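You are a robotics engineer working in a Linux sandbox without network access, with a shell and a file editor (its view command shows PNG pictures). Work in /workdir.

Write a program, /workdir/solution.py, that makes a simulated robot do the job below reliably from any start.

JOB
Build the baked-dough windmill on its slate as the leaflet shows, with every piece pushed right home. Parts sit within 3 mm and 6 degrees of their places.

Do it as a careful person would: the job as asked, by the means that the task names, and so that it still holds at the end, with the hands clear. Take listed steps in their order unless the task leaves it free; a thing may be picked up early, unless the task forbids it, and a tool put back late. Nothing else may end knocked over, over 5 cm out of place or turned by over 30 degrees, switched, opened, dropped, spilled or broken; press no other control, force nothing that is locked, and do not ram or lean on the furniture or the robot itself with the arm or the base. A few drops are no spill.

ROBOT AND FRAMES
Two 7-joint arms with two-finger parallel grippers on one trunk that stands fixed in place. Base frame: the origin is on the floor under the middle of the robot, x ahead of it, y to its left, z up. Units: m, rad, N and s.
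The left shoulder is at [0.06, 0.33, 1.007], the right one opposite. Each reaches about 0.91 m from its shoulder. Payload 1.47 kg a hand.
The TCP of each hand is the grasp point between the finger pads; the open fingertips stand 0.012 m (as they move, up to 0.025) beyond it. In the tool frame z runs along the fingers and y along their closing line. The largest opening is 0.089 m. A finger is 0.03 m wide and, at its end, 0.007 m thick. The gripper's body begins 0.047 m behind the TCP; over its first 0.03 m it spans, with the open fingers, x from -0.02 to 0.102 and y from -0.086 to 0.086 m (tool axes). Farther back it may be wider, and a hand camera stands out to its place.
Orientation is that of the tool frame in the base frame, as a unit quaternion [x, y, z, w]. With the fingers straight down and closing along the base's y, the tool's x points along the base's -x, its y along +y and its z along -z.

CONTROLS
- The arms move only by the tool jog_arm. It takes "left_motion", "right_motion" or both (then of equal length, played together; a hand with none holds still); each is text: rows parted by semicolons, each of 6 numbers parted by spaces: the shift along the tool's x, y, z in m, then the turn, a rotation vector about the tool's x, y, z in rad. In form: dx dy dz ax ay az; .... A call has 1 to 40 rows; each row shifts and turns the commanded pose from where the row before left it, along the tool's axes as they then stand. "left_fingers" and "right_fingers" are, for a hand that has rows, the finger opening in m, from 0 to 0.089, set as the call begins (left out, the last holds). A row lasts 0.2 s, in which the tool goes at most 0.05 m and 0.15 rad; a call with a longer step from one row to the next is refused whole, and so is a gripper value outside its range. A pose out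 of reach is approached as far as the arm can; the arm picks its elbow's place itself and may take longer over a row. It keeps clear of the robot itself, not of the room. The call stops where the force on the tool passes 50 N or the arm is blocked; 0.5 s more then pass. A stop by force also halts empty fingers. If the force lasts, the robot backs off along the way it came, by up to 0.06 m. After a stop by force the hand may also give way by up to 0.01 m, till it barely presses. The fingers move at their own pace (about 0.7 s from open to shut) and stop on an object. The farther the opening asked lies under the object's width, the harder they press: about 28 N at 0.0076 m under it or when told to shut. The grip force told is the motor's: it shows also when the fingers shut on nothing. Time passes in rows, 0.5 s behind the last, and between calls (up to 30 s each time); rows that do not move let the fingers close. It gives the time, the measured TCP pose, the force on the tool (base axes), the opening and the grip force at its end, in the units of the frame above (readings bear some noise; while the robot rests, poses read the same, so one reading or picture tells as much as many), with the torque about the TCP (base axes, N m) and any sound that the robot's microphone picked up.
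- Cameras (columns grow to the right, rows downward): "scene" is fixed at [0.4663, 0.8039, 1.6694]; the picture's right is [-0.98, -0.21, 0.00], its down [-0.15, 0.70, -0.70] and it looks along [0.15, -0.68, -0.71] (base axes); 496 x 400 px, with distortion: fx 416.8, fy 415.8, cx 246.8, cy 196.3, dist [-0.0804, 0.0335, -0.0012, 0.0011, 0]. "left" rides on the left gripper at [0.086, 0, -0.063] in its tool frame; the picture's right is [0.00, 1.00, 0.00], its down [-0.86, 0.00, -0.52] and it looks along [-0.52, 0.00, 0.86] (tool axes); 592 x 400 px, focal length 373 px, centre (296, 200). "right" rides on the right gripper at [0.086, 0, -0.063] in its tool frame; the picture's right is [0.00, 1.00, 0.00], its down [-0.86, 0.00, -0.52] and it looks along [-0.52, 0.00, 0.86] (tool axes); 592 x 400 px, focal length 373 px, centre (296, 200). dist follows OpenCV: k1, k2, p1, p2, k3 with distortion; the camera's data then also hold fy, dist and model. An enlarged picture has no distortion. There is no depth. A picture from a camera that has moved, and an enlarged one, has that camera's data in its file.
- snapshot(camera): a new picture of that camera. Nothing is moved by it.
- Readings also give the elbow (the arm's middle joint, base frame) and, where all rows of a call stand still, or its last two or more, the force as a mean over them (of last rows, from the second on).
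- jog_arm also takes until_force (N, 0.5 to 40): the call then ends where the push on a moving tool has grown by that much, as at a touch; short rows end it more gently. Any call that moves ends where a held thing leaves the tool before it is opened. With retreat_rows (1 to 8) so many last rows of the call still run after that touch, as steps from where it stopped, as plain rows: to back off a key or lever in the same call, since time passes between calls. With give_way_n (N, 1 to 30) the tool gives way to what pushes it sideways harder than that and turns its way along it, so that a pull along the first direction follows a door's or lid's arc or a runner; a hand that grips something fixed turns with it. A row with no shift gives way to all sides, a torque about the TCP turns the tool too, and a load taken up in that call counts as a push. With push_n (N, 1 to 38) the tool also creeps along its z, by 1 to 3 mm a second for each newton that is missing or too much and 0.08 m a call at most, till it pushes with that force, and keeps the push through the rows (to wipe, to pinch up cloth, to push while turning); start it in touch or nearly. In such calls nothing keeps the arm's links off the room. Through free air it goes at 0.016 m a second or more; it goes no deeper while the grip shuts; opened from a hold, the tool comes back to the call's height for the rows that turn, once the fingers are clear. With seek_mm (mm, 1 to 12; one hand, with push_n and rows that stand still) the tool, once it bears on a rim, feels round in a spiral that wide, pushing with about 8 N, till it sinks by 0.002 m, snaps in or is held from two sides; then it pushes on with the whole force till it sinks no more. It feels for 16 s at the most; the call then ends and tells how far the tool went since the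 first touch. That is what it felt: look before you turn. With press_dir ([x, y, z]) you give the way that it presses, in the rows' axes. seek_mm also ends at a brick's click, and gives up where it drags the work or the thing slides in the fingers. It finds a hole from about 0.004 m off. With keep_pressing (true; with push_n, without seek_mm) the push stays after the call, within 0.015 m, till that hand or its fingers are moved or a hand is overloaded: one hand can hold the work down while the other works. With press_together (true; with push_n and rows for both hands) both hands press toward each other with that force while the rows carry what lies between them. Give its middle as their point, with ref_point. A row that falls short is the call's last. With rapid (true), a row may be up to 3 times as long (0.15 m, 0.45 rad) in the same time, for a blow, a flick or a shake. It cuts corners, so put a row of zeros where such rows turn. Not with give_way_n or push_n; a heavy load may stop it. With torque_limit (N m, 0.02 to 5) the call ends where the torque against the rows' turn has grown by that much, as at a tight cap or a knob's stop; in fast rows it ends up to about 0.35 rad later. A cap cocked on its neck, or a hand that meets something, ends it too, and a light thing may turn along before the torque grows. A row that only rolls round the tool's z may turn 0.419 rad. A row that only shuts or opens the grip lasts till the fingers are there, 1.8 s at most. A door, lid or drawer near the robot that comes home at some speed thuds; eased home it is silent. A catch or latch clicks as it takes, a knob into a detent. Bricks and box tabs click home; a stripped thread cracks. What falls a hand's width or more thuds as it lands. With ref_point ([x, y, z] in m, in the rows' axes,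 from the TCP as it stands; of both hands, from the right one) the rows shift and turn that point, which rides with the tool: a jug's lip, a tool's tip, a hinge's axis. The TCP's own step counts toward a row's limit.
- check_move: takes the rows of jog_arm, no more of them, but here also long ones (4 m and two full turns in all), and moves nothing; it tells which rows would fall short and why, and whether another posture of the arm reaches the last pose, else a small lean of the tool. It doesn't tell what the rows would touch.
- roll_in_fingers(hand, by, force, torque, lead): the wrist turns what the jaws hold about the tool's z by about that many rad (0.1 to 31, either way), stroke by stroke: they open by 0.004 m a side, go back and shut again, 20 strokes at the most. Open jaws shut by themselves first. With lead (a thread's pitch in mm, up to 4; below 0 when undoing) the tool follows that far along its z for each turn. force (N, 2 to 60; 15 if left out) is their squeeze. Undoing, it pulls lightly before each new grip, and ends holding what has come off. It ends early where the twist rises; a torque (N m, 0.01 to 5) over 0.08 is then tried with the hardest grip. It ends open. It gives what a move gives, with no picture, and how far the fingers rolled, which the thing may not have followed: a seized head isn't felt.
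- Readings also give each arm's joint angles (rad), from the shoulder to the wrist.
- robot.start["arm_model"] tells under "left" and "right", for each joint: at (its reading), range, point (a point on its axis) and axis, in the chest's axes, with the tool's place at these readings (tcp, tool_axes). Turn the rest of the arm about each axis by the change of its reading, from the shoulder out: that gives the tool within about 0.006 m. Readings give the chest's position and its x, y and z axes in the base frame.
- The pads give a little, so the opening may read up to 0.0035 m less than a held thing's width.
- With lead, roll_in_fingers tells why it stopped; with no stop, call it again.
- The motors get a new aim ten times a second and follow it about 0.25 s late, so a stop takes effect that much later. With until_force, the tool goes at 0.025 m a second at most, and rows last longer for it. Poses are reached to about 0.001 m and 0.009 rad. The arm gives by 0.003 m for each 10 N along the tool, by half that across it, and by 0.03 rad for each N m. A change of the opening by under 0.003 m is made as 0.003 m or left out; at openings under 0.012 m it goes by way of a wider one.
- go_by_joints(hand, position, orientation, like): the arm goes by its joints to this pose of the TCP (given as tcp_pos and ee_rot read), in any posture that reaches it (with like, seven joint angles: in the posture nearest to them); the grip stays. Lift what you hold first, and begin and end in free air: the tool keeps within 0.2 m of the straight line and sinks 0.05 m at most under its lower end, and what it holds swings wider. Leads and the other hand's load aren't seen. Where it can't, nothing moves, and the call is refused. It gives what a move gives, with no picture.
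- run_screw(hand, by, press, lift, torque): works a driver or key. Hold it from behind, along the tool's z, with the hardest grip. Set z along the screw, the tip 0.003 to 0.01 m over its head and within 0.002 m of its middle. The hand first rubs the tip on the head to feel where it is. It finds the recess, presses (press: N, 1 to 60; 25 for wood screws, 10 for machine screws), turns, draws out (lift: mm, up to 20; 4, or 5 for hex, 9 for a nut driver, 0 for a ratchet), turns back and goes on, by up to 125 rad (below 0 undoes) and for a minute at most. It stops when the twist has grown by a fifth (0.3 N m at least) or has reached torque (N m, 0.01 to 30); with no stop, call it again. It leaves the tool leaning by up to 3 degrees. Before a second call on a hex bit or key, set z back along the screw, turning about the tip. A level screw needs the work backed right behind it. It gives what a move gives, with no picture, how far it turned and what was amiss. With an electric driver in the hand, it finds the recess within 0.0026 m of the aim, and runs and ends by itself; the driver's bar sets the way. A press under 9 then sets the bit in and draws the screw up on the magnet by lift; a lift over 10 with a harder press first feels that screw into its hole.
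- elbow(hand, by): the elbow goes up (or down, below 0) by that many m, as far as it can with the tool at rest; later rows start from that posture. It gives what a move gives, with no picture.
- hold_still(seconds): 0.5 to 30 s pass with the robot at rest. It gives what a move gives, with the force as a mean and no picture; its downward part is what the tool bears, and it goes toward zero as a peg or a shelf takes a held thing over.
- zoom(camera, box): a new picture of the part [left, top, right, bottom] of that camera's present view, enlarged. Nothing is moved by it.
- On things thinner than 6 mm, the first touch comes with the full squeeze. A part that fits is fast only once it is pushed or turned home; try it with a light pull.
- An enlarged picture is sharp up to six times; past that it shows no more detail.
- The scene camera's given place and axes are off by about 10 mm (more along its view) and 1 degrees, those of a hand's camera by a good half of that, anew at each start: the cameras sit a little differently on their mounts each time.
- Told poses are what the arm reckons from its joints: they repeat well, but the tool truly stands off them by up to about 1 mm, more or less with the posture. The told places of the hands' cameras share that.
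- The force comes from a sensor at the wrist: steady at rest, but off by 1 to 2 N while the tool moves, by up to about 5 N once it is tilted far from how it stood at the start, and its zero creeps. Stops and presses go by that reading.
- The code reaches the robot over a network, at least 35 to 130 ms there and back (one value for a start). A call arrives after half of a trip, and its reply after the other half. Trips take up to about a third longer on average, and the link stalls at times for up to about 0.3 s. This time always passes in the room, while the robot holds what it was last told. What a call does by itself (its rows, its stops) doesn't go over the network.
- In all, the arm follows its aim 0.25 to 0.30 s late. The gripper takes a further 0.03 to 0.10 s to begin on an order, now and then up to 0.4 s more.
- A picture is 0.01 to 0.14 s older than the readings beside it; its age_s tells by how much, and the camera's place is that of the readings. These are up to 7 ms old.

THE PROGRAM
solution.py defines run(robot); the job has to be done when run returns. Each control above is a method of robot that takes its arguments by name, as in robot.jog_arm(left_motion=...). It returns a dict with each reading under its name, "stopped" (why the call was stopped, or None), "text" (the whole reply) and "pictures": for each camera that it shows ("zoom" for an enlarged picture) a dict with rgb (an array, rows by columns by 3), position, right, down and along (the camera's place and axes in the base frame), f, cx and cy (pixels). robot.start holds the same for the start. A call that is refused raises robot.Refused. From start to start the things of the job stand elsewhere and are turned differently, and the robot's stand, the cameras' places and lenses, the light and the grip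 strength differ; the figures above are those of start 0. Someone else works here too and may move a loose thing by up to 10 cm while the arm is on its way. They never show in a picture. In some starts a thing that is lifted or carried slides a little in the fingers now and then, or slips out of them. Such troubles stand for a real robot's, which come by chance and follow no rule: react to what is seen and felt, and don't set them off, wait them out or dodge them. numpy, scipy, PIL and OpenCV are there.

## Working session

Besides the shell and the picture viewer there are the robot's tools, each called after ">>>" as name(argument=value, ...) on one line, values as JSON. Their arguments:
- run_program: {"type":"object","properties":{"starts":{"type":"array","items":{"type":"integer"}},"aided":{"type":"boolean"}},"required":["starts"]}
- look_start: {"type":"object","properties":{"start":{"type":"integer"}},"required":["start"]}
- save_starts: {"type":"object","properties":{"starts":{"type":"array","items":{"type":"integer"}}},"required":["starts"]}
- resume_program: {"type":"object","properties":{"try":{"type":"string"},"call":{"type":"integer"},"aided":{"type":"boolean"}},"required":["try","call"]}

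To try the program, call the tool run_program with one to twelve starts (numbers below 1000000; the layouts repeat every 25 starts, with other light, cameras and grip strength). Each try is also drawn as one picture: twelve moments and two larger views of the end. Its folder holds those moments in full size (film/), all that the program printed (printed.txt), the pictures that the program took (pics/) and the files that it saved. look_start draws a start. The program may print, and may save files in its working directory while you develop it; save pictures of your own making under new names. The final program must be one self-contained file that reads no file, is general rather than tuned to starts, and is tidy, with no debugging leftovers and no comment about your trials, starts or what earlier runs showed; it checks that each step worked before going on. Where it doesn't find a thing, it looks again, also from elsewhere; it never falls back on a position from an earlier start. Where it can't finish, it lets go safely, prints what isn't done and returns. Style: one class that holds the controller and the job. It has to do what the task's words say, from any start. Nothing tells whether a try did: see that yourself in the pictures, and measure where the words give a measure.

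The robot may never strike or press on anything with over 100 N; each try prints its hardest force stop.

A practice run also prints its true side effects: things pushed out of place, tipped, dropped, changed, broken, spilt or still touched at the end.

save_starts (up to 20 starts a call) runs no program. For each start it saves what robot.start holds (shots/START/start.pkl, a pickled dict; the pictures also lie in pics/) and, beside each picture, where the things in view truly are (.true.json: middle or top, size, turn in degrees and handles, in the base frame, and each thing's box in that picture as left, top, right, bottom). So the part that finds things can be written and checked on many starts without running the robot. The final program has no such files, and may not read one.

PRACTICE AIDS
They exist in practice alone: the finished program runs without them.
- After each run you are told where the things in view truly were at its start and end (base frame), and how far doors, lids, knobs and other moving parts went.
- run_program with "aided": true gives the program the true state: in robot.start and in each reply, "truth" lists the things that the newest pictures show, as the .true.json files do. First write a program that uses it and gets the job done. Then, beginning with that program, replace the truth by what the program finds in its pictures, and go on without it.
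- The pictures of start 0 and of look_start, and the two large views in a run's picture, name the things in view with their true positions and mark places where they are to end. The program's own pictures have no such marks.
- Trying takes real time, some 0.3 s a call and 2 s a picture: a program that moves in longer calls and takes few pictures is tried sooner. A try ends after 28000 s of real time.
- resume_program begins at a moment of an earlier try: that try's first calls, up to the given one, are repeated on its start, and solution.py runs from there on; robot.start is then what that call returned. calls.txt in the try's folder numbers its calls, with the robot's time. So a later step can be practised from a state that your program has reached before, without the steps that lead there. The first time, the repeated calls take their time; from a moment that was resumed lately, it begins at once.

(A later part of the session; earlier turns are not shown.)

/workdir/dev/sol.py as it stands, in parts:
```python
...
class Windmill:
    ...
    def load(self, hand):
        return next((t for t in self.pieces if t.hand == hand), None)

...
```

```bash
cd /workdir; for s in 125 126 128 130 131 135 136 138; do echo == $s; grep -E 'VERIFIED (gallery|large|medium|small|roof|finial|axle|dark|light|hub)|!! (verify|pick|insert)|END' runs/024_start$s/log.txt | cut -c1-150; done; ls runs/024_start125 | grep -v pkl
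```

```text
== 125
  95   237s   !! pick the door wall slipped out
 168   425s   !! insert the one-window wall slipped out
 409   997s    VERIFIED gallery deck err [-0.5 -0.3 -0.5] y-90.0/-90 t0.0/0 local [-0.7 25.5 56.5]
 429  1036s    VERIFIED large storey err [-0.6 -1.3 -0.5] y-90.0/-90 t0.0/0 local [-0.7 25.4 79.5]
 452  1084s    VERIFIED medium storey err [-0.3 -0.4 -0.5] y-90.0/-180 t0.0/0 local [ -0.6  24.7 109.5]
 472  1129s    VERIFIED small storey err [ 0.4 -1.1 -0.5] y-90.0/-179 t0.0/0 local [ -0.9  25.4 139.5]
 495  1177s    VERIFIED roof err [-0.2 -1.2 -1. ] y-90.0/-90 t0.0/0 local [ -1.7  51.8 173. ]
 525  1253s    VERIFIED finial  local [ -1.2  25.7 201.6]
 582  1339s    VERIFIED axle  local [ -1.7  -7.8 169. ]
 592  1370s   !! insert the dark sail slipped out
 635  1454s    VERIFIED dark sail  local [ -1.2 -19.1 169. ]
 675  1531s    VERIFIED light sail  local [ -1.6 -29.2 169. ]
 720  1604s    VERIFIED hub cap  local [ -1.6 -38.8 169. ]
 724  1622s  END 20 real 2850
== 126
 166   445s   !! pick the flour sack is not between the fingers
 327   859s    VERIFIED gallery deck err [ 0.1 -0.2 -0.5] y-90.1/-90 t0.0/0 local [-0.8 25.1 56.5]
 347   902s    VERIFIED large storey err [-0.4 -0.1 -0.5] y-90.1/90 t0.0/0 local [-1.  24.6 79.5]
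 368   950s    VERIFIED medium storey err [-0.2  0.  -0.5] y-90.1/-180 t0.0/0 local [ -0.1  24.8 109.5]
 390  1005s    VERIFIED small storey err [-0.2  0.6 -0.5] y-90.1/-180 t0.0/0 local [  0.3  23.8 139.5]
 413  1055s    VERIFIED roof err [ 0.1  0.3 -1. ] y-90.1/-90 t0.0/0 local [  0.6  50.1 173. ]
 437  1106s    VERIFIED finial err [ 0.3 -0.3 -0.4] y-90.1/128 t0.0/0 local [  0.2  24.3 201.6]
 478  1180s    VERIFIED axle  local [  0.  -11.7 169. ]
 550  1313s    !! verify the dark sail does not sit right
 550  1313s   !! insert the dark sail does not sit right
 604  1398s    VERIFIED dark sail  local [  0.4 -22.9 169. ]
 643  1479s    VERIFIED light sail  local [  0.2 -32.9 169. ]
 683  1546s    VERIFIED hub cap  local [  0.2 -42.1 169. ]
 686  1564s  END 20 real 2776
== 128
 329   820s    VERIFIED gallery deck err [-0.3 -0.4 -0.5] y-90.0/180 t0.0/0 local [ 0.4 24.7 56.5]
 351   876s    VERIFIED large storey err [-0.  -1.7 -0.5] y-90.0/180 t0.0/0 local [ 0.7 25.  79.5]
 372   932s    VERIFIED medium storey err [-0.  -1.5 -0.5] y-90.0/-90 t0.0/0 local [  0.5  25.  109.5]
 397   995s    VERIFIED small storey err [ 0.3 -1.9 -0.5] y-90.0/-180 t0.0/0 local [  0.9  24.3 139.5]
 422  1048s    VERIFIED roof err [ 0.9 -2.3 -1. ] y-90.0/-90 t0.0/0 local [  0.3  49.9 173. ]
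 446  1100s    VERIFIED finial  local [  0.6  23.5 201.6]
 497  1213s    !! verify the axle does not sit right
 497  1213s   !! insert the axle does not sit right
 536  1283s    VERIFIED axle  local [  0.  -11.2 169. ]
 581  1370s    VERIFIED dark sail  local [  0.6 -21.  169. ]
 618  1452s    VERIFIED light sail  local [ -0.1 -31.3 169. ]
 659  1517s    VERIFIED hub cap  local [ -0.6 -40.7 169. ]
 663  1536s  END 20 real 2698
== 130
  96   260s   !! insert the one-window wall slipped out
 260   665s   !! insert the picket fence slipped out
 338   845s    VERIFIED gallery deck err [-0.1 -0.7 -0.5] y-90.0/-180 t0.0/0 local [-0.3 23.9 56.5]
 363   905s    VERIFIED large storey err [-1.7 -0.6 -0.5] y-90.0/0 t0.0/0 local [-0.4 23.3 79.5]
 389   963s    VERIFIED medium storey err [-1.3 -0.9 -0.5] y-90.0/-180 t0.0/0 local [ -0.1  23.7 109.5]
 400   998s   !! insert the small storey slipped out
 444  1130s    VERIFIED small storey err [-2.3 -0.9 -0.5] y-90.0/-89 t0.0/0 local [ -0.1  23.7 139.5]
 468  1180s    VERIFIED roof err [-2.  -0.4 -1. ] y-90.0/-90 t0.0/0 local [ -0.6  49.  173. ]
 491  1228s    VERIFIED finial  local [ -0.   22.7 201.6]
 534  1311s    VERIFIED axle  local [  0.  -12.3 169. ]
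 543  1348s   !! pick the dark sail is not between the fingers
 557  1380s   !! pick the dark sail is not between the fingers
 612  1483s    VERIFIED dark sail  local [  0.  -23.2 169. ]
 652  1561s    VERIFIED light sail  local [ -0.1 -33.2 169. ]
 694  1635s    VERIFIED hub cap  local [  0.2 -42.1 169. ]
 698  1655s  END 20 real 2700
== 131
 295   665s   !! insert the picket fence slipped out
 343   790s    VERIFIED gallery deck err [ 0.6 -0.5 -0.5] y-90.1/-90 t0.0/0 local [-0.6 24.6 56.5]
 363   835s    VERIFIED large storey err [ 0.9  0.5 -0.5] y-90.1/-180 t0.0/0 local [-0.5 24.9 79.5]
 386   880s    VERIFIED medium storey err [ 0.6  0.6 -0.5] y-90.1/-180 t0.0/0 local [ -0.6  24.6 109.5]
 409   925s    VERIFIED small storey err [ 1.1  1.1 -0.5] y-90.1/0 t0.0/0 local [ -0.2  24.1 139.5]
 418   951s   !! insert the roof slipped out
 434  1000s   !! pick the roof slipped out
 452  1056s   !! insert the roof slipped out
 483  1124s    VERIFIED roof err [ 1.8  0.5 -1. ] y-90.1/-89 t0.0/0 local [ -0.5  49.8 173. ]
 513  1192s    VERIFIED finial  local [  0.1  23.4 201.6]
 560  1263s    VERIFIED axle  local [  0.7  -9.3 169. ]
 602  1345s    VERIFIED dark sail  local [  0.4 -21.  169. ]
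 641  1418s    VERIFIED light sail  local [  0.4 -31.2 169. ]
 684  1496s    VERIFIED hub cap  local [  0.4 -40.3 169. ]
 688  1516s  END 20 real 2521
== 135
 294   685s    VERIFIED gallery deck err [ 0.5 -0.4 -0.5] y-90.1/-90 t0.0/0 local [ 0.4 25.5 56.5]
 318   735s    VERIFIED large storey err [ 0.1 -0.5 -0.5] y-90.1/0 t0.0/0 local [ 0.5 25.1 79.5]
 342   787s    VERIFIED medium storey err [ 0.4 -1.1 -0.5] y-90.1/-90 t0.0/0 local [  0.1  25.4 109.5]
 366   838s    VERIFIED small storey err [ 0.2 -0.4 -0.5] y-90.1/0 t0.0/0 local [  0.4  25.2 139.5]
 390   890s    VERIFIED roof err [ 1. -1. -1.] y-90.1/-90 t0.0/0 local [ -0.  51. 173.]
 414   942s    VERIFIED finial  local [  0.5  25.1 201.6]
 421   962s   !! pick the axle is not between the fingers
 486  1103s    VERIFIED axle  local [ -0.   -9.3 169. ]
 536  1194s    VERIFIED dark sail  local [  0.1 -20.  169. ]
 577  1277s    VERIFIED light sail  local [ -0.  -30.7 169. ]
 620  1358s    VERIFIED hub cap  local [ -0.1 -39.9 169. ]
 624  1380s  END 20 real 2483
== 136
 304   770s    VERIFIED gallery deck err [ 0.8 -0.3 -1.5] y-90.0/-90 t0.0/0 local [-0.7 25.8 56.5]
 326   824s    VERIFIED large storey err [ 0.5  0.2 -0.5] y-90.0/90 t0.0/0 local [-1.2 25.5 79.5]
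 349   876s    VERIFIED medium storey err [ 0.4  0.2 -0.5] y-90.0/180 t0.0/0 local [ -1.2  25.4 109.5]
 374   930s    VERIFIED small storey err [ 0.2  0.2 -0.5] y-90.0/0 t0.0/0 local [ -1.2  25.2 139.5]
 395   983s    VERIFIED roof err [ 0.5 -0.1 -1. ] y-90.0/-90 t0.0/0 local [ -1.9  51.5 173. ]
 419  1035s    VERIFIED finial  local [ -1.5  25.2 201.6]
 468  1142s    !! verify the axle does not sit right
 468  1142s   !! insert the axle does not sit right
 510  1217s    VERIFIED axle  local [ -1.8  -9.3 169. ]
 552  1303s    VERIFIED dark sail  local [ -1.8 -19.3 169. ]
 591  1379s    VERIFIED light sail  local [ -1.8 -29.5 169. ]
 638  1461s    VERIFIED hub cap  local [ -1.6 -38.8 169. ]
 642  1482s  END 20 real 2531
== 138
 294   749s    VERIFIED gallery deck err [ 0.3 -0.7 -0.5] y-89.9/-180 t0.0/0 local [ 0.7 25.3 56.5]
 316   803s    VERIFIED large storey err [ 0.3 -0.1 -0.5] y-89.9/90 t0.0/0 local [ 0.2 25.3 79.5]
 338   858s    VERIFIED medium storey err [-0.  -0.4 -0.5] y-89.9/180 t0.0/0 local [ -0.5  25.  109.5]
 358   900s    VERIFIED small storey err [-0.4 -0.7 -0.5] y-89.9/0 t0.0/0 local [ -0.3  24.6 139.5]
 378   945s    VERIFIED roof err [-0.7 -0.3 -1. ] y-89.9/-90 t0.0/0 local [  0.4  50.3 173. ]
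 399   996s    VERIFIED finial  local [ -0.1  24.2 201.6]
 442  1077s    VERIFIED axle  local [  0.4  -9.6 169. ]
 484  1163s    VERIFIED dark sail  local [  0.1 -20.5 169. ]
 526  1239s    VERIFIED light sail  local [  0.4 -30.7 169. ]
 574  1308s    VERIFIED hub cap  local [  0.6 -40.1 169. ]
 578  1328s  END 20 real 2264
calls.txt
film
film.png
log.txt
pics
printed.txt
solution.py
```

```bash
cd /workdir; cat > dev/u5.py <<'E'
import pickle,glob,sys,numpy as np
np.set_printoptions(precision=1,suppress=True,linewidth=200)
for run in sys.argv[1:]:
    print('==',run); last=None
    mounts={int(l.split()[0]):l.split('MOUNT')[1].split('real')[0] for l in open(run+'/log.txt') if 'MOUNT' in l}
    for f in sorted(glob.glob(run+'/s*.pkl')):
        n=int(f.split('/s')[-1][:4])
        s=pickle.load(open(f,'rb')) if 'reg' in f or 'mount' in f or 'end' in f else None
        if not s or len(s['built'])<12: continue
        if 'mount' in f: print('  ',n,'MOUNT',mounts.get(n))
        T={x['name']:x for x in s['truth']}
        if 'windmill base' not in T: continue
        b=np.array(T['windmill base']['centre'])
        o=''
        for nm,k,x0 in (('gallery deck','deck',25),('large tower storey','L',25),('medium tower storey','M',25),('small tower storey','S',25),('dark windmill roof','roof',51)):
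            if nm in T:
                d=(np.array(T[nm]['centre'])-b)*1000-[x0,0,0]
                if abs(d[0])<15 and abs(d[1])<15 and d[2]<175: o+=f" {k} {d[0]:.0f},{d[1]:.0f} t{T[nm]['tilt']}"
        for nm,k in(('two-window wall','bw'),('door wall','dw')):
            for x in s['truth']:
                if k=='bw' and 'two' in x['name'] or k=='dw' and 'door' in x['name'] and 'step' not in x['name']:
                    o+=f" {k} {(x['centre'][0]-b[0])*1000:.0f} t{x['tilt']}"
        if o!=last: print('     ',n,o); last=o
E
python dev/u5.py runs/024_start125 runs/024_start130 | cut -c1-140
```

```text
== runs/024_start125
   409 MOUNT  large storey 
      409  deck 1,1 t0 bw 62 t0 dw -11 t0
      421  deck 1,1 t0 L 0,2 t0 bw 62 t0 dw -11 t0
   429 MOUNT  medium storey 
      429  deck 1,2 t0 L 1,2 t0 bw 62 t0 dw -11 t0
      441  deck 1,2 t0 L 1,2 t0 M -2,1 t1 bw 62 t0 dw -11 t0
      444  deck 1,2 t0 L 1,2 t0 M 0,2 t0 bw 62 t0 dw -11 t0
   452 MOUNT  small storey 
      452  deck 1,1 t0 L 1,1 t0 M 0,1 t0 bw 62 t0 dw -11 t0
   472 MOUNT  roof 
      472  deck 1,1 t0 L 0,1 t0 M 0,2 t0 S 0,2 t0 bw 62 t0 dw -11 t0
   495 MOUNT  finial 
      495  deck 1,1 t0 L 0,2 t0 M 0,2 t0 S 0,3 t0 bw 62 t0 dw -11 t0
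   525 MOUNT  axle 
      551  deck 2,1 t0 L 2,2 t0 M 2,2 t0 S 3,3 t0 bw 62 t1 dw -11 t0
      554  deck 2,1 t0 L 1,2 t0 M 2,2 t0 S 3,3 t0 bw 62 t1 dw -11 t0
      563  deck 2,1 t0 L 1,2 t0 M 2,2 t0 S 3,3 t0 bw 62 t0 dw -11 t0
      567  deck 2,1 t0 L 1,2 t0 M 2,2 t0 S 2,3 t0 bw 62 t0 dw -11 t0
   582 MOUNT  dark sail 
      582  deck 2,1 t0 L 2,1 t0 M 3,2 t0 S 3,2 t0 bw 62 t0 dw -11 t0
      616  deck 2,1 t0 L 2,1 t0 M 3,2 t0 S 4,2 t0 bw 62 t1 dw -11 t0
   635 MOUNT  light sail 
      662  deck 2,1 t0 L 2,1 t0 M 3,2 t0 S 3,2 t0 bw 62 t0 dw -11 t0
   675 MOUNT  hub cap 
      675  deck 2,1 t0 L 2,1 t0 M 3,2 t0 S 3,2 t0 bw 62 t1 dw -11 t0
      704  deck 2,1 t0 L 2,1 t0 M 3,2 t0 S 3,2 t0 bw 62 t0 dw -11 t0
      720  deck 2,1 t0 L 2,1 t0 M 3,2 t0 S 3,2 t0 bw 61 t0 dw -11 t0
== runs/024_start130
   338 MOUNT  large storey 
      338  deck -1,1 t0 bw 61 t0 dw -11 t0
      352  deck -1,1 t0 L 0,0 t0 bw 61 t0 dw -11 t0
      355  deck -1,1 t0 L -2,0 t0 bw 61 t0 dw -11 t0
   363 MOUNT  medium storey 
      363  deck 0,1 t0 L 0,1 t0 bw 61 t0 dw -11 t0
      378  deck 0,1 t0 L 0,1 t0 M -1,0 t0 bw 61 t0 dw -11 t0
      381  deck 0,1 t0 L 0,1 t0 M 1,0 t0 bw 61 t0 dw -11 t0
   389 MOUNT  small storey 
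      389  deck 0,1 t0 L 1,1 t0 M 0,1 t0 bw 61 t0 dw -11 t0
      436  deck 0,1 t0 L 1,1 t0 M 0,1 t0 S 1,0 t0 bw 61 t0 dw -11 t0
   444 MOUNT  roof 
      444  deck 0,1 t0 L 1,1 t0 M 1,1 t0 S 1,1 t0 bw 61 t0 dw -11 t0
   468 MOUNT  finial 
   491 MOUNT  axle 
      515  deck 1,1 t0 L 1,1 t0 M 2,0 t0 S 2,0 t0 bw 61 t0 dw -11 t0
      519  deck 1,1 t0 L 1,1 t0 M 2,1 t0 S 2,0 t0 bw 61 t0 dw -11 t0
   534 MOUNT  dark sail 
   612 MOUNT  light sail 
   652 MOUNT  hub cap 
      652  deck 1,1 t0 L 2,1 t0 M 2,1 t0 S 3,0 t0 bw 61 t0 dw -11 t0
      694  deck 1,1 t0 L 1,1 t0 M 2,1 t0 S 3,0 t0 bw 61 t0 dw -11 t0
```

```bash
cd /workdir; sed -n '/MOUNT axle/,/MOUNT dark/p' runs/024_start125/log.txt | cut -c1-250
```

```text
 525  1253s  ==== MOUNT axle real 2026
 525  1253s   route axle left final 3.41 w 18 z src [0.86, 0.0, -0.5] dst [0.87, 0.0, -0.5] [0.4s]
 530  1277s    spot axle 0.72 moved [0.5 0.5]  [0.0s]
 532  1282s    free  [ 565.3 -137.5  781.4] F [-0.3, 0.7, 0.2] M [-0.1, 0.04, -0.07]
 535  1286s   picked None o 0.0173 F 11.8 [1.0s]
 537  1294s    watch ['left', 'right'] [-0.   0.9 -0.4] [0.5s]
 539  1294s     reg2/8 mill 0.67 [0.6 1.3 0.8][-0.2  0.2  0. ] | axle 0.77 [ 0.4 -0.  -0.5][ 0.3 -0.4  0.3]  | roof 0.62 [-0.1 -0.2  0.1][0.1 0.  0.2] err [-0.2 -1.4 -0.9] y-89.8/-90 t0.1/0
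 539  1294s     reg2/28 mill 0.67 [0.6 1.3 0.8][-0.2  0.2  0. ] | axle 0.77 [ 0.4 -0.  -0.4][ 0.3 -0.3  0.3]  | roof 0.63 [-0.1 -0.1  0.1][ 0.1 -0.   0.4] err [-0.2 -1.3 -0.9] y-89.5/-90 t0.1/0
 539  1294s    short [ 0.2 -1.  60.8] [-0.1  0.1 -0.4] [6.7 7.7 6.3] home [747.2 -77.2 943.3] [0.8s]
 542  1297s     reg2/t mill 0.68 [0.4 1.1 0.7][-0.2  0.2  0. ] | axle 0.79 [ 0.3 -0.1 -0.4][ 0.3 -0.4  0.2]  | roof 0.63 [-0.1 -0.1  0.1][ 0.1 -0.   0.6] err [-0.3 -1.3 -0.9] y-89.3/-90 t0.1/0
 542  1297s    short [-0.9  0.8 47.8] [-0.1  0.2 -0. ] [6.8 7.9 6.3] home [746.9 -77.6 943.4] [0.2s]
 545  1298s     reg2/t mill 0.67 [0.5 1.2 0.5][-0.2  0.2  0. ] | axle 0.78 [ 0.3 -0.  -0.3][ 0.3 -0.4  0.3]  | roof 0.64 [-0.1  0.   0.1][ 0.1 -0.   0.8] err [-0.3 -1.2 -0.9] y-89.1/-90 t0.1/0
 545  1298s    short [ 0.1 -0.1 48.5] [-0.1  0.1 -0.1] [6.7 7.8 6.4] home [746.9 -77.6 943.2] [0.2s]
 547  1301s     felt [-0.4, 0.5, 0.0] [684.9 -78.1 965.3]
 548  1304s     free  [694.2 -78.5 964.5] F [-1.4, 0.6, 0.9] M [-0.1, 0.01, -0.06]
 549  1305s     felt [-1.2, 0.5, 0.9] [694.3 -78.4 965. ]
 551  1305s      reg2/t mill 0.58 [2.5 0.9 0.6][-0.2  0.4  0.1] | axle 0.80 [ 0.2 -0.2 -0.2][ 0.4 -0.2  0.2]  | roof 0.63 [ 0.5 -0.1  0.1][ 0.1 -0.   0.7] err [-2.7 -1.3 -0.9] y-89.2/-90 t0.1/0
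 551  1305s     short [ 0.2  0.2 40.8] [0.2 0.1 0.1] [5.8 8.  6.3] home [749.5 -78.  943.4] [0.2s]
 551  1305s    slide_in False
 554  1307s     reg2/8 mill 0.61 [2.2 1.  1. ][-0.2  0.5  0. ] | axle 0.78 [ 0.5 -0.2 -0.4][0.3 0.1 0.3]  | roof 0.63 [ 0.2 -0.8  0.2][-0.  -0.2 -0.9] err [-1.9 -2.  -0.8] y-90.8/-90 t0.2/0
 554  1307s     reg2/28 mill 0.61 [2.2 1.  1. ][-0.2  0.5  0. ] | axle 0.78 [ 0.5 -0.2 -0.4][0.3 0.1 0.3]  | roof 0.63 [ 0.3 -0.8  0.2][-0.  -0.2 -0.8] err [-1.9 -2.  -0.8] y-90.7/-90 t0.2/0
 554  1307s    short [ 2.4 -0.8 53.3] [0.6 0.2 0.1] [6.1 7.8 6.3] home [749.  -77.2 943.5] [0.9s]
 557  1310s     reg2/t mill 0.60 [2.3 1.1 1.1][-0.2  0.6  0. ] | axle 0.78 [ 0.5 -0.2 -0.4][0.4 0.1 0.3]  | roof 0.62 [ 0.2 -0.7  0.2][-0.  -0.2 -0.7] err [-1.9 -2.  -0.8] y-90.7/-90 t0.2/0
 557  1310s    short [-0.6  0.2 48.4] [0.  0.  1.3] [6.  7.8 6.2] home [749.1 -77.2 943.6] [0.2s]
 559  1313s     felt [-0.3, 0.5, 0.1] [686.4 -76.4 965.2]
 560  1315s     free  [697.9 -75.5 965.4] F [-0.3, 0.5, 0.3] M [-0.09, 0.06, -0.05]
 561  1316s     felt [-0.3, 0.5, 0.1] [697.8 -75.5 966.1]
 563  1316s      reg2/t mill 0.61 [1.9 1.3 1. ][-0.2  0.5  0. ] | axle 0.79 [ 0.5 -0.2 -0.5][0.4 0.1 0.3]  | roof 0.61 [ 0.3 -0.7  0.2][-0.  -0.2 -1. ] err [-1.9 -1.9 -0.8] y-91.0/-91 t0.2/0
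 563  1316s     short [ 0.4  1.1 36.8] [0.  0.1 1.3] [6.1 7.9 6.1] home [748.8 -76.6 943.5] [0.3s]
 564  1318s     free  [700.9 -75.7 965. ] F [-1.2, 0.5, 1.9] M [-0.08, -0.09, -0.05]
 565  1320s     felt [-0.4, 0.5, 1.1] [700.9 -75.7 965.8]
 567  1320s      reg2/t mill 0.62 [1.9 1.1 0.9][-0.2  0.5  0.1] | axle 0.79 [ 0.6 -0.2 -0.6][0.4 0.1 0.3]  | roof 0.62 [ 0.3 -0.5  0.2][-0.  -0.2 -0.4] err [-1.9 -1.7 -0.8] y-90.3/-91 t0.2/0
 567  1320s     short [-0.5  0.9 33.7] [0.2 0.  1.3] [6.2 7.9 6.2] home [748.8 -77.2 943.2] [0.3s]
 568  1322s     free  [708.5 -76.3 964.4] F [-0.7, 0.4, 1.9] M [-0.09, -0.05, -0.07]
 569  1323s     felt [-0.4, 0.4, 2.0] [708.6 -76.2 965. ]
 570  1325s     free  [716.1 -75.8 964.9] F [-0.3, 0.6, 1.2] M [-0.09, 0.0, -0.05]
 571  1327s     felt [-0.3, 0.9, 1.1] [716.  -75.9 965.5]
 572  1329s     free  [724.6 -77.  964.7] F [-0.4, 0.9, 1.2] M [-0.08, 0.03, -0.02]
 573  1330s     felt [-0.6, 0.8, 1.0] [724.7 -77.  965.4]
 574  1332s     free  [732.6 -76.2 964.5] F [-0.5, 0.2, 1.9] M [-0.08, -0.01, -0.07]
 575  1334s     felt [-0.4, 0.2, 2.2] [732.6 -76.2 965. ]
 576  1335s     free  [735.5 -76.7 964.3] F [-1.3, 0.8, 2.4] M [-0.08, -0.02, -0.05]
 576  1335s    slide_in True
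 576  1335s    let go axle [-1.3, 0.8, 2.4] None [755.7 -77.5 943.3]
 582  1339s     reg4/8 mill 0.62 [2.5 0.9 1.2][-0.1  0.6 -0.1] | axle 0.75 [0.2 0.  0.5][ 0.4 -1.5  0.4] 
 582  1339s     reg4/28 mill 0.62 [2.5 0.9 1.2][-0.1  0.6 -0.1] | axle 0.75 [0.2 0.  0.5][ 0.4 -1.5  0.3] 
 582  1339s    VERIFIED axle  local [ -1.7  -7.8 169. ]
 582  1339s  ==== MOUNT dark sail real 2257
```

```bash
cd /workdir; sed -n '/MOUNT axle/,/MOUNT dark/p' runs/024_start128/log.txt | cut -c1-250
```

```text
 446  1100s  ==== MOUNT axle real 1764
 446  1100s   route axle right final 3.77 w 18 z src [-0.25, 0.83, -0.5] dst [0.87, 0.0, -0.5] [0.6s]
 451  1124s    spot axle 0.69 moved [0.3 0.1]  [0.0s]
 453  1129s    free  [584.1 -28.1 781.7] F [0.5, 1.0, 0.2] M [-0.11, 0.03, 0.08]
 456  1134s   picked None o 0.0173 F 8.3 [0.4s]
 459  1151s    watch ['right', 'left'] [-0.  -0.9 -0.4] [0.5s]
 461  1151s     reg2/8 mill 0.63 [-0.6  2.1  0.8][-0.4 -0.2  0. ] | axle 0.79 [0.7 0.  0.3][-0.6 -0.  -1. ]  | roof 0.62 [-0.2 -0.1  0.1][0.1 0.1 0. ] err [ 0.7 -2.3 -0.9] y-89.9/-90 t0.1/0
 461  1151s     reg2/28 mill 0.63 [-0.6  2.1  0.8][-0.4 -0.2  0. ] | axle 0.79 [0.7 0.  0.3][-0.6 -0.  -1. ]  | roof 0.62 [-0.2 -0.   0.1][0.1 0.  0.1] err [ 0.6 -2.3 -0.9] y-89.8/-90 t0.1/0
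 461  1151s    short [ 1.4 -1.1 59.3] [0.1 0.2 0.7] [6.3 7.9 6.2] home [742.6  22.6 943.5] [0.8s]
 464  1154s     reg2/t mill 0.66 [-0.9  1.9  0.8][-0.4 -0.2 -0. ] | axle 0.82 [0.6 0.1 0.4][-0.7  0.  -0.9]  | roof 0.61 [-0.2 -0.   0.2][ 0.1  0.  -0. ] err [ 0.6 -2.3 -0.8] y-90.0/-90 t0.1/0
 464  1154s    short [ 0.7  0.2 47.9] [-0.   0.2 -0.1] [6.6 8.2 6.1] home [742.4  22.6 943.7] [0.2s]
 466  1157s     felt [-0.3, 0.8, -0.3] [678.9  22.2 964.6]
 467  1159s     free  [691.6  21.7 965.1] F [0.3, 1.1, 0.4] M [-0.09, 0.01, -0.16]
 468  1161s     felt [0.2, 1.0, 0.7] [690.4  22.4 965. ]
 470  1161s      reg2/t mill 0.65 [-0.5  1.9  0.7][-0.4 -0.1 -0. ] | axle 0.83 [0.5 0.1 0.3][-0.8  0.2 -0.9]  | roof 0.63 [ 0.1 -0.1  0.2][ 0.1  0.  -0.2] err [-0.  -2.4 -0.8] y-90.2/-90 t0.1/0
 470  1161s     short [ 0.1  0.4 37.7] [ 0.3 -0.4 -0.1] [6.5 8.3 6.3] home [743.3  22.7 943.7] [0.2s]
 471  1163s     free  [693.3  21.8 964.7] F [0.0, 0.9, 0.9] M [-0.09, -0.07, -0.15]
 472  1164s     felt [0.0, 1.2, 1.0] [692.3  22.4 964.5]
 474  1164s      reg2/t mill 0.66 [-0.3  1.8  0.6][-0.4 -0.1 -0. ] | axle 0.82 [0.6 0.1 0.4][-0.9  0.8 -0.7]  | roof 0.63 [ 0.2 -0.1  0.2][ 0.1  0.  -0.3] err [ 0.  -2.4 -0.8] y-90.2/-90 t0.1/0
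 474  1164s     short [ 0.1  0.1 36.1] [ 0.6 -0.1  0.2] [6.6 8.2 6.3] home [743.3  22.7 943.5] [0.2s]
 475  1167s     free  [701.7  21.9 964.7] F [0.1, 1.1, 0.2] M [-0.08, -0.04, -0.15]
 476  1168s     felt [0.2, 1.1, 0.3] [700.6  22.5 964.6]
 477  1170s     free  [710.7  20.6 965.3] F [0.1, 0.7, -0.3] M [-0.06, 0.0, -0.11]
 478  1172s     felt [0.0, 0.6, -0.5] [709.6  21.4 965.2]
 479  1174s     free  [717.4  21.8 965.1] F [0.1, 0.6, 0.0] M [-0.07, -0.02, -0.13]
 480  1175s     felt [0.1, 0.8, 0.1] [716.2  22.5 965. ]
 481  1177s     free  [725.9  21.3 965.2] F [-0.1, 1.0, 0.7] M [-0.1, -0.09, -0.17]
 482  1179s     felt [-0.2, 0.8, 1.1] [724.6  22.1 965.1]
 483  1181s     free  [728.5  21.7 964.6] F [-0.6, 1.0, 0.5] M [-0.08, -0.05, -0.11]
 483  1181s    slide_in True
 483  1181s    let go axle [-0.6, 1.0, 0.5] None [748.5  22.7 943.7]
 489  1184s     reg4/8 mill 0.60 [2.  1.9 1.6][-0.3  0.7 -0.1] | axle 0.80 [-2.9 -0.1  0.3][-0.5 -1.8 -0.7] 
 489  1184s     reg4/28 mill 0.60 [2.  1.9 1.6][-0.4  0.7 -0.1] | axle 0.80 [-3.  -0.1  0.3][-0.5 -1.8 -0.7] 
 497  1213s     reg3/8 mill 0.57 [2.1 1.9 1.4][-0.3  0.7 -0.1] | axle 0.67 [-2.5  0.1  0.6][-0.5 -1.8 -0.5] 
 497  1213s     reg3/28 mill 0.57 [2.1 1.9 1.4][-0.3  0.7 -0.1] | axle 0.66 [-2.5  0.1  0.6][-0.5 -1.8 -0.5] 
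 497  1213s    !! verify the axle does not sit right
 497  1213s   !! insert the axle does not sit right
 497  1213s   route axle right final 1.8 w 18 z src [1.0, -0.01, 0.03] dst [1.0, 0.0, -0.0] [0.8s]
 502  1235s    spot axle 0.6 moved [1.2 0.2]  [0.0s]
 504  1240s    free  [723.2  21.5 942.8] F [0.2, 0.9, 0.0] M [0.0, -0.04, -0.16]
 507  1245s   picked None o 0.0173 F 8.1 [0.4s]
 509  1252s    watch ['right', 'left'] [ 0.3 -0.8 -0.5] [0.5s]
 511  1252s     reg2/8 mill 0.57 [0.7 1.1 1. ][ 0.1 -0.1 -0.3] | axle 0.78 [-0.8  0.1  1.8][ 0.   0.5 -0.7]  | roof 0.65 [ 0.2 -0.9  0.4][-0.1  0.1  0.1] err [ 0.1 -1.1 -0.6] y-89.8/-91 t0.2/0
 511  1252s     reg2/28 mill 0.57 [0.7 1.1 1. ][ 0.1 -0.1 -0.3] | axle 0.78 [-0.8  0.1  1.8][ 0.   0.5 -0.7]  | roof 0.65 [ 0.2 -0.9  0.4][-0.1  0.1  0.1] err [ 0.1 -1.2 -0.6] y-89.8/-91 t0.2/0
 511  1252s    short [-0.1  0.  58.5] [-0.6  0.   0.8] [5.7 7.8 6.5] home [743.2  20.7 943.6] [0.7s]
 513  1256s     felt [0.2, 1.0, 0.2] [675.   20.7 943.1]
 514  1258s     free  [687.2  20.1 943.4] F [0.1, 1.0, 0.3] M [-0.01, -0.13, -0.14]
 515  1259s     felt [0.0, 0.7, 0.4] [686.   20.9 943.3]
 517  1259s      reg2/t mill 0.57 [1.8 1.2 1. ][ 0.1  0.  -0.3] | axle 0.77 [-1.   0.3  1.7][-0.1  0.4 -0.6]  | roof 0.68 [ 0.9 -0.8  0.3][-0.1  0.1  0.2] err [-1.3 -2.1 -0.7] y-89.8/-90 t0.2/0
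 517  1259s     short [ 0.2  0.3 39.4] [ 0.1  0.  -0.3] [5.7 7.7 6.8] home [745.1  20.7 943.4] [0.2s]
 518  1261s     free  [690.5  19.4 943.4] F [0.0, 1.1, -0.3] M [0.0, -0.07, -0.19]
 519  1263s     felt [-0.1, 1.1, -0.3] [689.4  20.2 943.4]
 521  1263s      reg2/t mill 0.59 [1.9 1.  1.2][ 0.1  0.  -0.3] | axle 0.74 [-0.9  0.3  1.7][-0.   0.3 -0.6]  | roof 0.67 [ 0.8 -0.8  0.3][-0.1  0.1  0.4] err [-1.3 -2.1 -0.7] y-89.6/-90 t0.2/0
 521  1263s     short [ 0.3  0.2 35.9] [ 0.4 -0.   0.1] [5.9 7.4 6.7] home [745.1  20.2 943.6] [0.2s]
 522  1265s     free  [697.8  20.9 943.5] F [0.0, 0.9, -0.1] M [0.0, -0.04, -0.2]
 523  1267s     felt [0.1, 1.0, -0.1] [696.6  21.6 943.5]
 524  1269s     free  [706.1  19.9 943.4] F [0.1, 0.8, -0.1] M [0.0, -0.04, -0.14]
 525  1270s     felt [0.1, 0.8, -0.1] [705.   20.7 943.3]
 526  1272s     free  [714.2  19.7 943.4] F [-0.1, 0.8, -0.3] M [0.0, -0.08, -0.15]
 527  1274s     felt [-0.1, 0.9, -0.3] [713.   20.5 943.3]
 528  1276s     free  [722.2  20.5 943.3] F [0.1, 1.0, -0.3] M [0.0, -0.08, -0.18]
 529  1278s     felt [0.1, 1.1, -0.3] [721.1  21.2 943.4]
 530  1279s     free  [725.2  20.5 943.5] F [-0.3, 1.1, -0.2] M [0.0, -0.06, -0.19]
 530  1279s    slide_in True
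 530  1279s    let go axle [-0.3, 1.1, -0.2] None [749.9  20.7 943.9]
 536  1283s     reg4/8 mill 0.64 [2.1 0.2 1.4][0.5 0.3 0. ] | axle 0.71 [-1.2  0.3  0.5][-0.8 -1.3 -0.3] 
 536  1283s     reg4/28 mill 0.64 [2.1 0.2 1.4][0.5 0.3 0. ] | axle 0.71 [-1.2  0.3  0.5][-0.8 -1.3 -0.3] 
 536  1283s    VERIFIED axle  local [  0.  -11.2 169. ]
 536  1283s  ==== MOUNT dark sail real 2213
```

View /workdir/runs/024_start125/film.png

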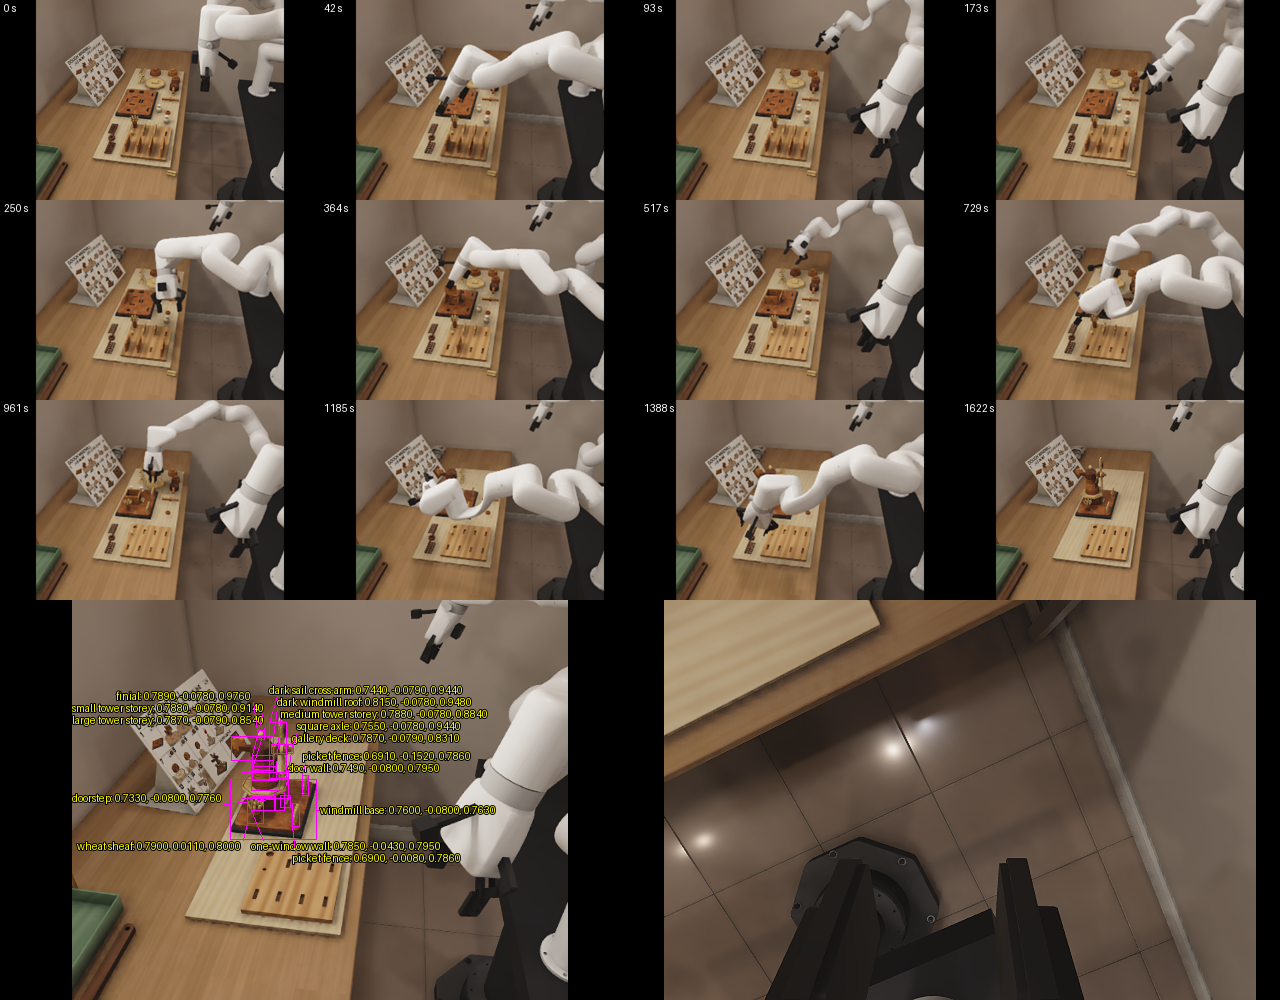

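View /workdir/start0/pics/000_scene.png

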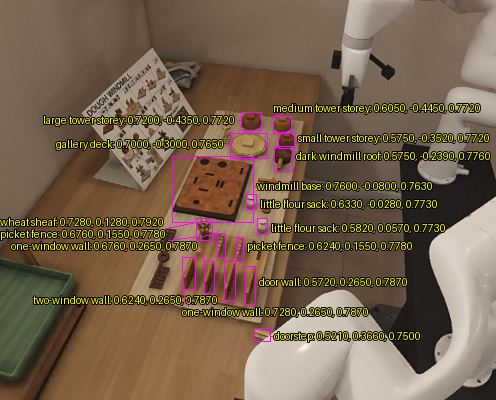

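```bash
cd /workdir; cat src/f_plan.py src/b_arm.py; cat dev/r.py | head -60
```

```text
# ---------------------------------------------------------------- grasps and paths

SPHERE = directions(500)
PLAY = 9
BACK_OFF = at_mm(0, 0, -70)


def holds(kind):
    """The ways to hold a piece: tool poses in its frame, the widths between the pads, costs for each hand, and groups that point alike."""
    if kind.holds is None:
        rows, heads, spans = [], [], []
        for grip, angle in product(kind.grips, range(0, 360, 15)):
            low, high = grip.corners.min(axis=0), grip.corners.max(axis=0)
            closing, width = np.eye(3)[grip.axis], (high - low)[grip.axis]
            forward_axis = apply(spin(closing, angle), np.roll(closing, 1))
            frame = grip.turn @ framed((low + high) / 2, np.cross(closing, forward_axis), closing, forward_axis)
            both = [frame @ pose(-Z * 0.018) @ spin(Z, turn) for turn in (0, 180)]
            fresh = []
            for flip, head in enumerate(both):
                if not any(np.abs(kind.alike @ head - known).max(axis=(1, 2)).min() < 1e-5 and span == width for known, span in zip(heads, spans)):
                    fresh.append((len(heads), flip))
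                    heads.append(head)
                    spans.append(width)
            lines = [[0] if c else np.linspace(a, b, int((b - a) / MM) + 1) for a, b, c in zip(low, high, closing)]
            face = apply(inv(frame) @ grip.turn, np.stack(np.meshgrid(*lines), axis=-1).reshape(-1, 3))[:, ::2]
            x, y, z = apply(inv(frame), kind.form.cloud).T
            middle = apply(inv(frame), kind.form.middle)[::2]
            for side in np.array([0, -4, 4, -8, 8, -11, 11, -15, 15]) * MM if fresh else ():
                under = face[np.abs(face[:, 0] - side) < 13 * MM]
                if len(under) < 8:
                    continue
                wider = (np.abs(x - side) < 16.5 * MM) & (np.abs(np.abs(y) - width / 2 - 11 * MM) < 10 * MM)
                deepest = min(z[wider].min(initial=1) - 1.3 * MM, z[np.abs(x - side) < 28 * MM].min() + 50 * MM,
                              under[:, 1].max() - 1.2 * MM, under[:, 1].min() + 24 * MM)
                for end in deepest - np.array([0, 1.5, 3, 4.5, 6.5, 9, 12, 15]) * MM:
                    patch = under[under[:, 1] < end - MM]
                    if len(patch) >= 6 and end - patch[:, 1].min() > 4.9 * MM:
                        cost = (grip.cost + 0.6 * np.log(max(1, 14 * MM / (end - patch[:, 1].min()))) + 0.4 * np.log(max(1, 6 * MM / length(patch.std(axis=0))))
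                                + abs(patch[:, 0].mean() - side) / 0.04 + length(patch.mean(axis=0) - middle) / 0.12)
                        rows += [(number, side * (1 - 2 * flip), end - tip(width), width, cost) for number, flip in fresh]
        group, side, depth, widths, costs = np.array(rows).T
        group, heads = group.astype(int), np.array(heads)
        tools = heads[group] @ pose(np.column_stack([side, 0 * side, depth + 0.018]))
        _, first, group = np.unique(group, return_index=True, return_inverse=True)
        kind.holds = SimpleNamespace(tools=tools, widths=widths, costs=np.tile(costs, (2, 1)), group=group, heads=tools[first], spans=widths[first])
    return kind.holds


def openings(width):
    """The openings (mm) between which the fingers go on a thing of some width."""
    narrow = round(width / MM)
    return min(89, narrow + PLAY), narrow


def nearness(form, frame, cloud, within=0.03):
    """The least gap between a shape at a pose and a cloud of points."""
    points = apply(inv(frame), cloud)
    points = points[np.all((points > form.corners.min(axis=0) - within) & (points < form.corners.max(axis=0) + within), axis=1)]
    return min(gap_to(body, points).min(initial=within) for body in form.solids)


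def effort(arm, tools, spare=0.0):
    """How awkward tool poses are for an arm; endless where it cannot reach them."""
    angles, room = posture(arm, tools)
    costs = (np.clip(1 - room / 0.03, 0, 1) + 2 * np.maximum(np.abs(angles[:, 6]) - 2.3, 0) + 0.05 * np.abs(angles[:, 6])
             + 0.2 * np.abs(angles[:, 4]) + np.maximum(0.6 - angles[:, 5], 0) + 2 * np.maximum(angles[:, 3] - 2.4, 0))
    inboard = tools[:, 1, 3] * np.sign(arm.shoulder[1]) < -0.22
    return np.where(at_ease(arm, angles, tools, spare) & (room > 0.006) & (np.abs(angles[:, 6]) < 2.8) & ~inboard, costs, np.inf)


def straight(start, end, stride=0.035):
    """The poses of a straight move, one for each row."""
    turn = turn_of(inv(start) @ end)
    count = max(1, int(np.ceil(max(length((end - start)[:3, 3]) / stride, length(turn) / 0.12))))
    shares = np.arange(1, count + 1)[:, None] / count
    return pose(shares * (end - start)[:3, 3]) @ start @ pose(turn=shares * turn)


def swing(arm, start, end):
    """The poses on the way that the joints take evenly, kept from sagging."""
    (first, last), _ = posture(arm, np.array([start, end]))
    count = int(np.abs(last - first).max() / 0.1) + 2
    path = forward(arm, first + np.linspace(0, 1, count)[1:, None] * (last - first))[0]
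    path[:, 2, 3] = np.maximum(path[:, 2, 3], min(start[2, 3], end[2, 3]))
    path[-1] = end
    return np.vstack([straight(a, b, 0.045) for a, b in zip([start, *path], path)])


def postures_along(arm, angles, path):
    """The postures that an arm takes on a path, or None where it would not keep up."""
    rows = []
    for goal in path:
        angles = follow(arm, follow(arm, angles, goal[None]), goal[None])
        rows.append(angles[0])
    return np.array(rows) if at_ease(arm, np.array(rows), path)[len(rows) // 8:].all() else None


def limbs(arm, angles):
    """Points along the arm from the shoulder to the fingers, for rows of joint angles."""
    tools, points, _ = forward(arm, angles)
    joints = np.concatenate([points[:, [1, 3, 5]], apply(tools, [(0, 0, -0.22), (0, 0, -0.04), (0.07, 0, -0.07)])], axis=1)
    return np.concatenate([joints[:, :-1] + share * np.diff(joints, axis=1) for share in (0.25, 0.5, 0.75, 1)], axis=1)


def crowding(gaps):
    """What it costs to work with so little room."""
    return np.where(gaps > MM, 2 * np.clip(1 - (gaps - MM) / (7 * MM), 0, 1) ** 2, np.inf)


def least_between(one, other):
    """What a hold that serves at two stations costs at the least."""
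    return min(99, (one.grips.costs + one.least + other.least).min())


def viewpoints(target, ways, distance):
    """Tool poses whose camera looks at a target along each of some ways, rolled all round."""
    right = unit(np.cross(ways, X + 2 * Z))
    cameras = np.array([framed(target - distance * w, r, np.cross(w, r), w) for w, r in zip(ways, right)])
    return cameras[:, None] @ spin(Z, np.arange(0, 360, 15)) @ inv(CAMERA)


def slanting(heading, degrees):
    """For each direction of view, the cost of being off one that leans from straight down toward a heading."""
    return 4 * np.arccos(SPHERE @ apply(spin(Z, heading) @ spin(Y, -degrees), -Z))


def nearest_alike(kind, frame, wanted):
    """Of the poses in which a piece looks the same, the one that is turned most like a wanted one."""
    frames = frame @ kind.alike
    return frames[np.einsum('nij,ij->n', frames[:, :3, :3], wanted[:3, :3]).argmax()]


def offset(kind, frame, wanted):
    """How far (m) and by what angle a piece is off a wanted pose."""
    frame = nearest_alike(kind, frame, wanted)
    angle = length(turn_of(inv(wanted) @ frame)) if len(kind.alike) < 24 else np.arccos(min(1, frame[:3, 2] @ wanted[:3, 2]))
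    return length(apply(frame, kind.form.middle) - apply(wanted, kind.form.middle)), angle


# ---------------------------------------------------------------- arm

def arm_model(start, hand):
    told = start['arm_model'][hand]
    chest = framed(start['chest position'], *start['chest axes'])
    arm = SimpleNamespace(at=np.array(told['at']), limits=np.array(told['range']), points=apply(chest, told['point']),
                          axes=unit(np.array(told['axis']) @ chest[:3, :3].T), tool=chest @ framed(told['tcp'], *told['tool_axes']))
    tool, points, axes = (part[0] for part in forward(arm, np.zeros((1, 7))))
    arm.at, arm.tool, arm.points, arm.axes = np.zeros(7), tool, points, axes
    arm.shoulder, arm.sense = points[1], np.sign(axes.sum(axis=1))
    return arm


def forward(arm, angles):
    """Tool poses, joint places and joint axes for rows of joint angles."""
    frames = np.tile(np.eye(4), (len(angles), 1, 1))
    points, axes = [], []
    for point, axis, change in zip(arm.points, arm.axes, (angles - arm.at).T):
        points.append(frames[:, :3, :3] @ point + frames[:, :3, 3])
        axes.append(frames[:, :3, :3] @ axis)
        step = np.tile(np.eye(4), (len(angles), 1, 1))
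        step[:, :3, :3] = Rotation.from_rotvec(change[:, None] * axis).as_matrix()
        step[:, :3, 3] = point - step[:, :3, :3] @ point
        frames = frames @ step
    return frames @ arm.tool, np.stack(points, axis=1), np.stack(axes, axis=1)


def posture(arm, tools):
    """Elbow-up joint angles for tool poses, and the room (m) that each leaves to full stretch."""
    upper, fore = arm.points[3] - arm.shoulder, arm.points[5] - arm.points[3]
    hand = arm.tool[:3, 3] - arm.points[5]
    long_upper, long_fore = np.linalg.norm(upper), np.linalg.norm(fore)
    along = tools[:, :3, 2]
    foot = tools[:, :3, 3] - hand[2] * along - arm.shoulder
    inward = -foot
    for _ in range(12):
        wrist = foot - hand[0] * unit(inward - along * (inward * along).sum(axis=1, keepdims=True))
        far = np.linalg.norm(wrist, axis=1)
        swing = np.arctan2(wrist[:, 1], wrist[:, 0])
        span = np.clip(far, 0.1, long_upper + long_fore - 1e-6)
        bend = np.arccos((span ** 2 - long_upper ** 2 - long_fore ** 2) / (2 * long_upper * long_fore))
        lean = np.arccos(wrist[:, 2] / far) - np.arctan2(long_fore * np.sin(bend), long_upper + long_fore * np.cos(bend))
        pitch = lean + bend - np.arctan2(fore[0], fore[2])
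        forearm = Rotation.from_euler('ZY', np.column_stack([swing, pitch])).as_matrix()
        inward = -forearm[:, :, 2]
    rest = forearm.swapaxes(1, 2) @ tools[:, :3, :3] @ arm.tool[:3, :3].T
    roll = np.arctan2(rest[:, 1, 2], rest[:, 0, 2])
    flex = np.arccos(np.clip(rest[:, 2, 2], -1, 1))
    twist = np.arctan2(rest[:, 2, 1], -rest[:, 2, 0])
    lean = lean - np.arctan2(upper[0], upper[2])
    angles = np.column_stack([swing, lean, 0 * lean, pitch - lean, roll, flex, twist]) * arm.sense
    return angles, long_upper + long_fore - far


def miss(tools, goals):
    return np.concatenate([goals[:, :3, 3] - tools[:, :3, 3], turn_of(goals[:, :3, :3] @ tools[:, :3, :3].swapaxes(1, 2))], axis=1)


def follow(arm, angles, goals):
    """One least-motion step of the joints toward the goals, as the arm itself makes it."""
    tools, points, axes = forward(arm, angles)
    rates = np.concatenate([np.cross(axes, tools[:, None, :3, 3] - points), axes], axis=2)
    pull = np.linalg.solve(rates.swapaxes(1, 2) @ rates + 1e-5 * np.eye(6), miss(tools, goals)[..., None])
    return angles + (rates @ pull)[..., 0]


def at_ease(arm, angles, goals, spare=0.0):
    """Whether postures meet their goals well within the limits and clear of both arms' feet."""
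    tools, points, _ = forward(arm, angles)
    error = miss(tools, goals)
    wrist, across = points[:, 5] - arm.shoulder, points[:, 5:] - arm.shoulder * [1, -1, 1]
    return ((np.linalg.norm(error[:, :3], axis=1) < 0.004) & (np.linalg.norm(error[:, 3:], axis=1) < 0.02)
            & np.all((angles > arm.limits[:, 0] + 0.12) & (angles < arm.limits[:, 1] - 0.12), axis=1)
            & (angles[:, 3] < 2.75) & (angles[:, 5] > 0.15) & (angles[:, 5] < 2.7)
            & (np.linalg.norm(wrist[:, :2], axis=1) > np.where(wrist[:, 2] < 0.1, 0.2, 0.14)) & (length(across[..., :2]).min(axis=1) > 0.235 + spare))
# replay helpers
import sys,pickle,time,json,glob; sys.path.insert(0,'dev')
from sol import *
from PIL import Image
exec(open('dev/hooks.py').read().split("def dump(")[0])
class Dummy:
    class Refused(Exception): pass
    start=pickle.load(open('shots/1/start.pkl','rb'))
_K=kit()
import sol; sol.kit=lambda:_K
def world(path):
    s=pickle.load(open(path,'rb')); w=Windmill(Dummy); restore(w,s); w.now=s['now']; d=path.rsplit('/',1)[0]
    V=[]; calls=[int(l.split()[0]) for l in open(d+'/calls.txt') if l.split()[-1] in('snapshot','zoom')] if glob.glob(d+'/calls.txt') else [4,7,9,11,13,15,17,19,21,25,27,29,31,33,35,37,39]
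    files=sorted((f for f in glob.glob(d+'/pics/*.png') if '/000_' not in f),key=lambda f:int(f.rsplit('/',1)[1].split('_')[0])); files=dict(zip(calls[::-1],files[::-1]))
    for i in s.get('views',[]):
        f=files[i['n']]; p=json.load(open(f[:-3]+'json')); p['rgb']=np.array(Image.open(f).convert('RGB'))
        pl=i['place'] if 'place' in i else np.array(w.now[i['hand']+'_tcp_pos']) if path.endswith(('reg.pkl','spot.pkl')) and 0 else (framed(p['position'],p['right'],p['down'],p['along'])@inv(CAMERA))[:3,3]
        v=view_of(p,i['hand'],pl+w.lenses[i['hand']].shift,i['opening'],w.lenses); v.screens.append((gripper(*[round(i['oo']/MM)]*2),i['other'],2*MM)); v.rgb=p['rgb']; V.append(v)
    w.all=[w.base,w.rack,w.board]+w.pieces
    return w,V,s
def draw(v,items,scale=1.5,crop=None,gamma=0.75,colour=(0,255,255)):
    im=cv2.resize((255*(v.rgb/255.)**gamma).astype(np.uint8),None,fx=scale,fy=scale,interpolation=cv2.INTER_CUBIC); allp=[]
    for form,frame,others in items:
        s=sighting(v,form,frame,others)
        if not len(s.points): continue
        uv=pixels(v,apply(inv(camera(v))@frame,s.points)); allp.append(uv)
        for u in uv: cv2.circle(im,tuple(np.round(((u+.5)*scale-.5)*16).astype(int)),11,colour,-1,cv2.LINE_AA,4)
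    if crop and allp:
        c=(np.vstack(allp).min(0)+np.vstack(allp).max(0))/2*scale; im=cv2.getRectSubPix(im,crop,tuple(map(float,c)))
    elif crop: im=np.zeros((crop[1],crop[0],3),np.uint8)
    return im
def sheet(ims,cols,name='dev/v.png'):
    ims=[cv2.resize(i,ims[0].shape[1::-1]) for i in ims]; ims=list(ims)+[np.zeros_like(ims[0])]*(-len(ims)%cols)
    cv2.imwrite(name,np.vstack([np.hstack(ims[i:i+cols]) for i in range(0,len(ims),cols)])[...,::-1])
def terr(w,t,T):
    c=[(length(w.middle(t)-x['centre']),x) for x in T or [] if TN.get(x['name'],x['name'])==t.name]
    return min(c,key=lambda a:a[0]) if c else (None,None)
```

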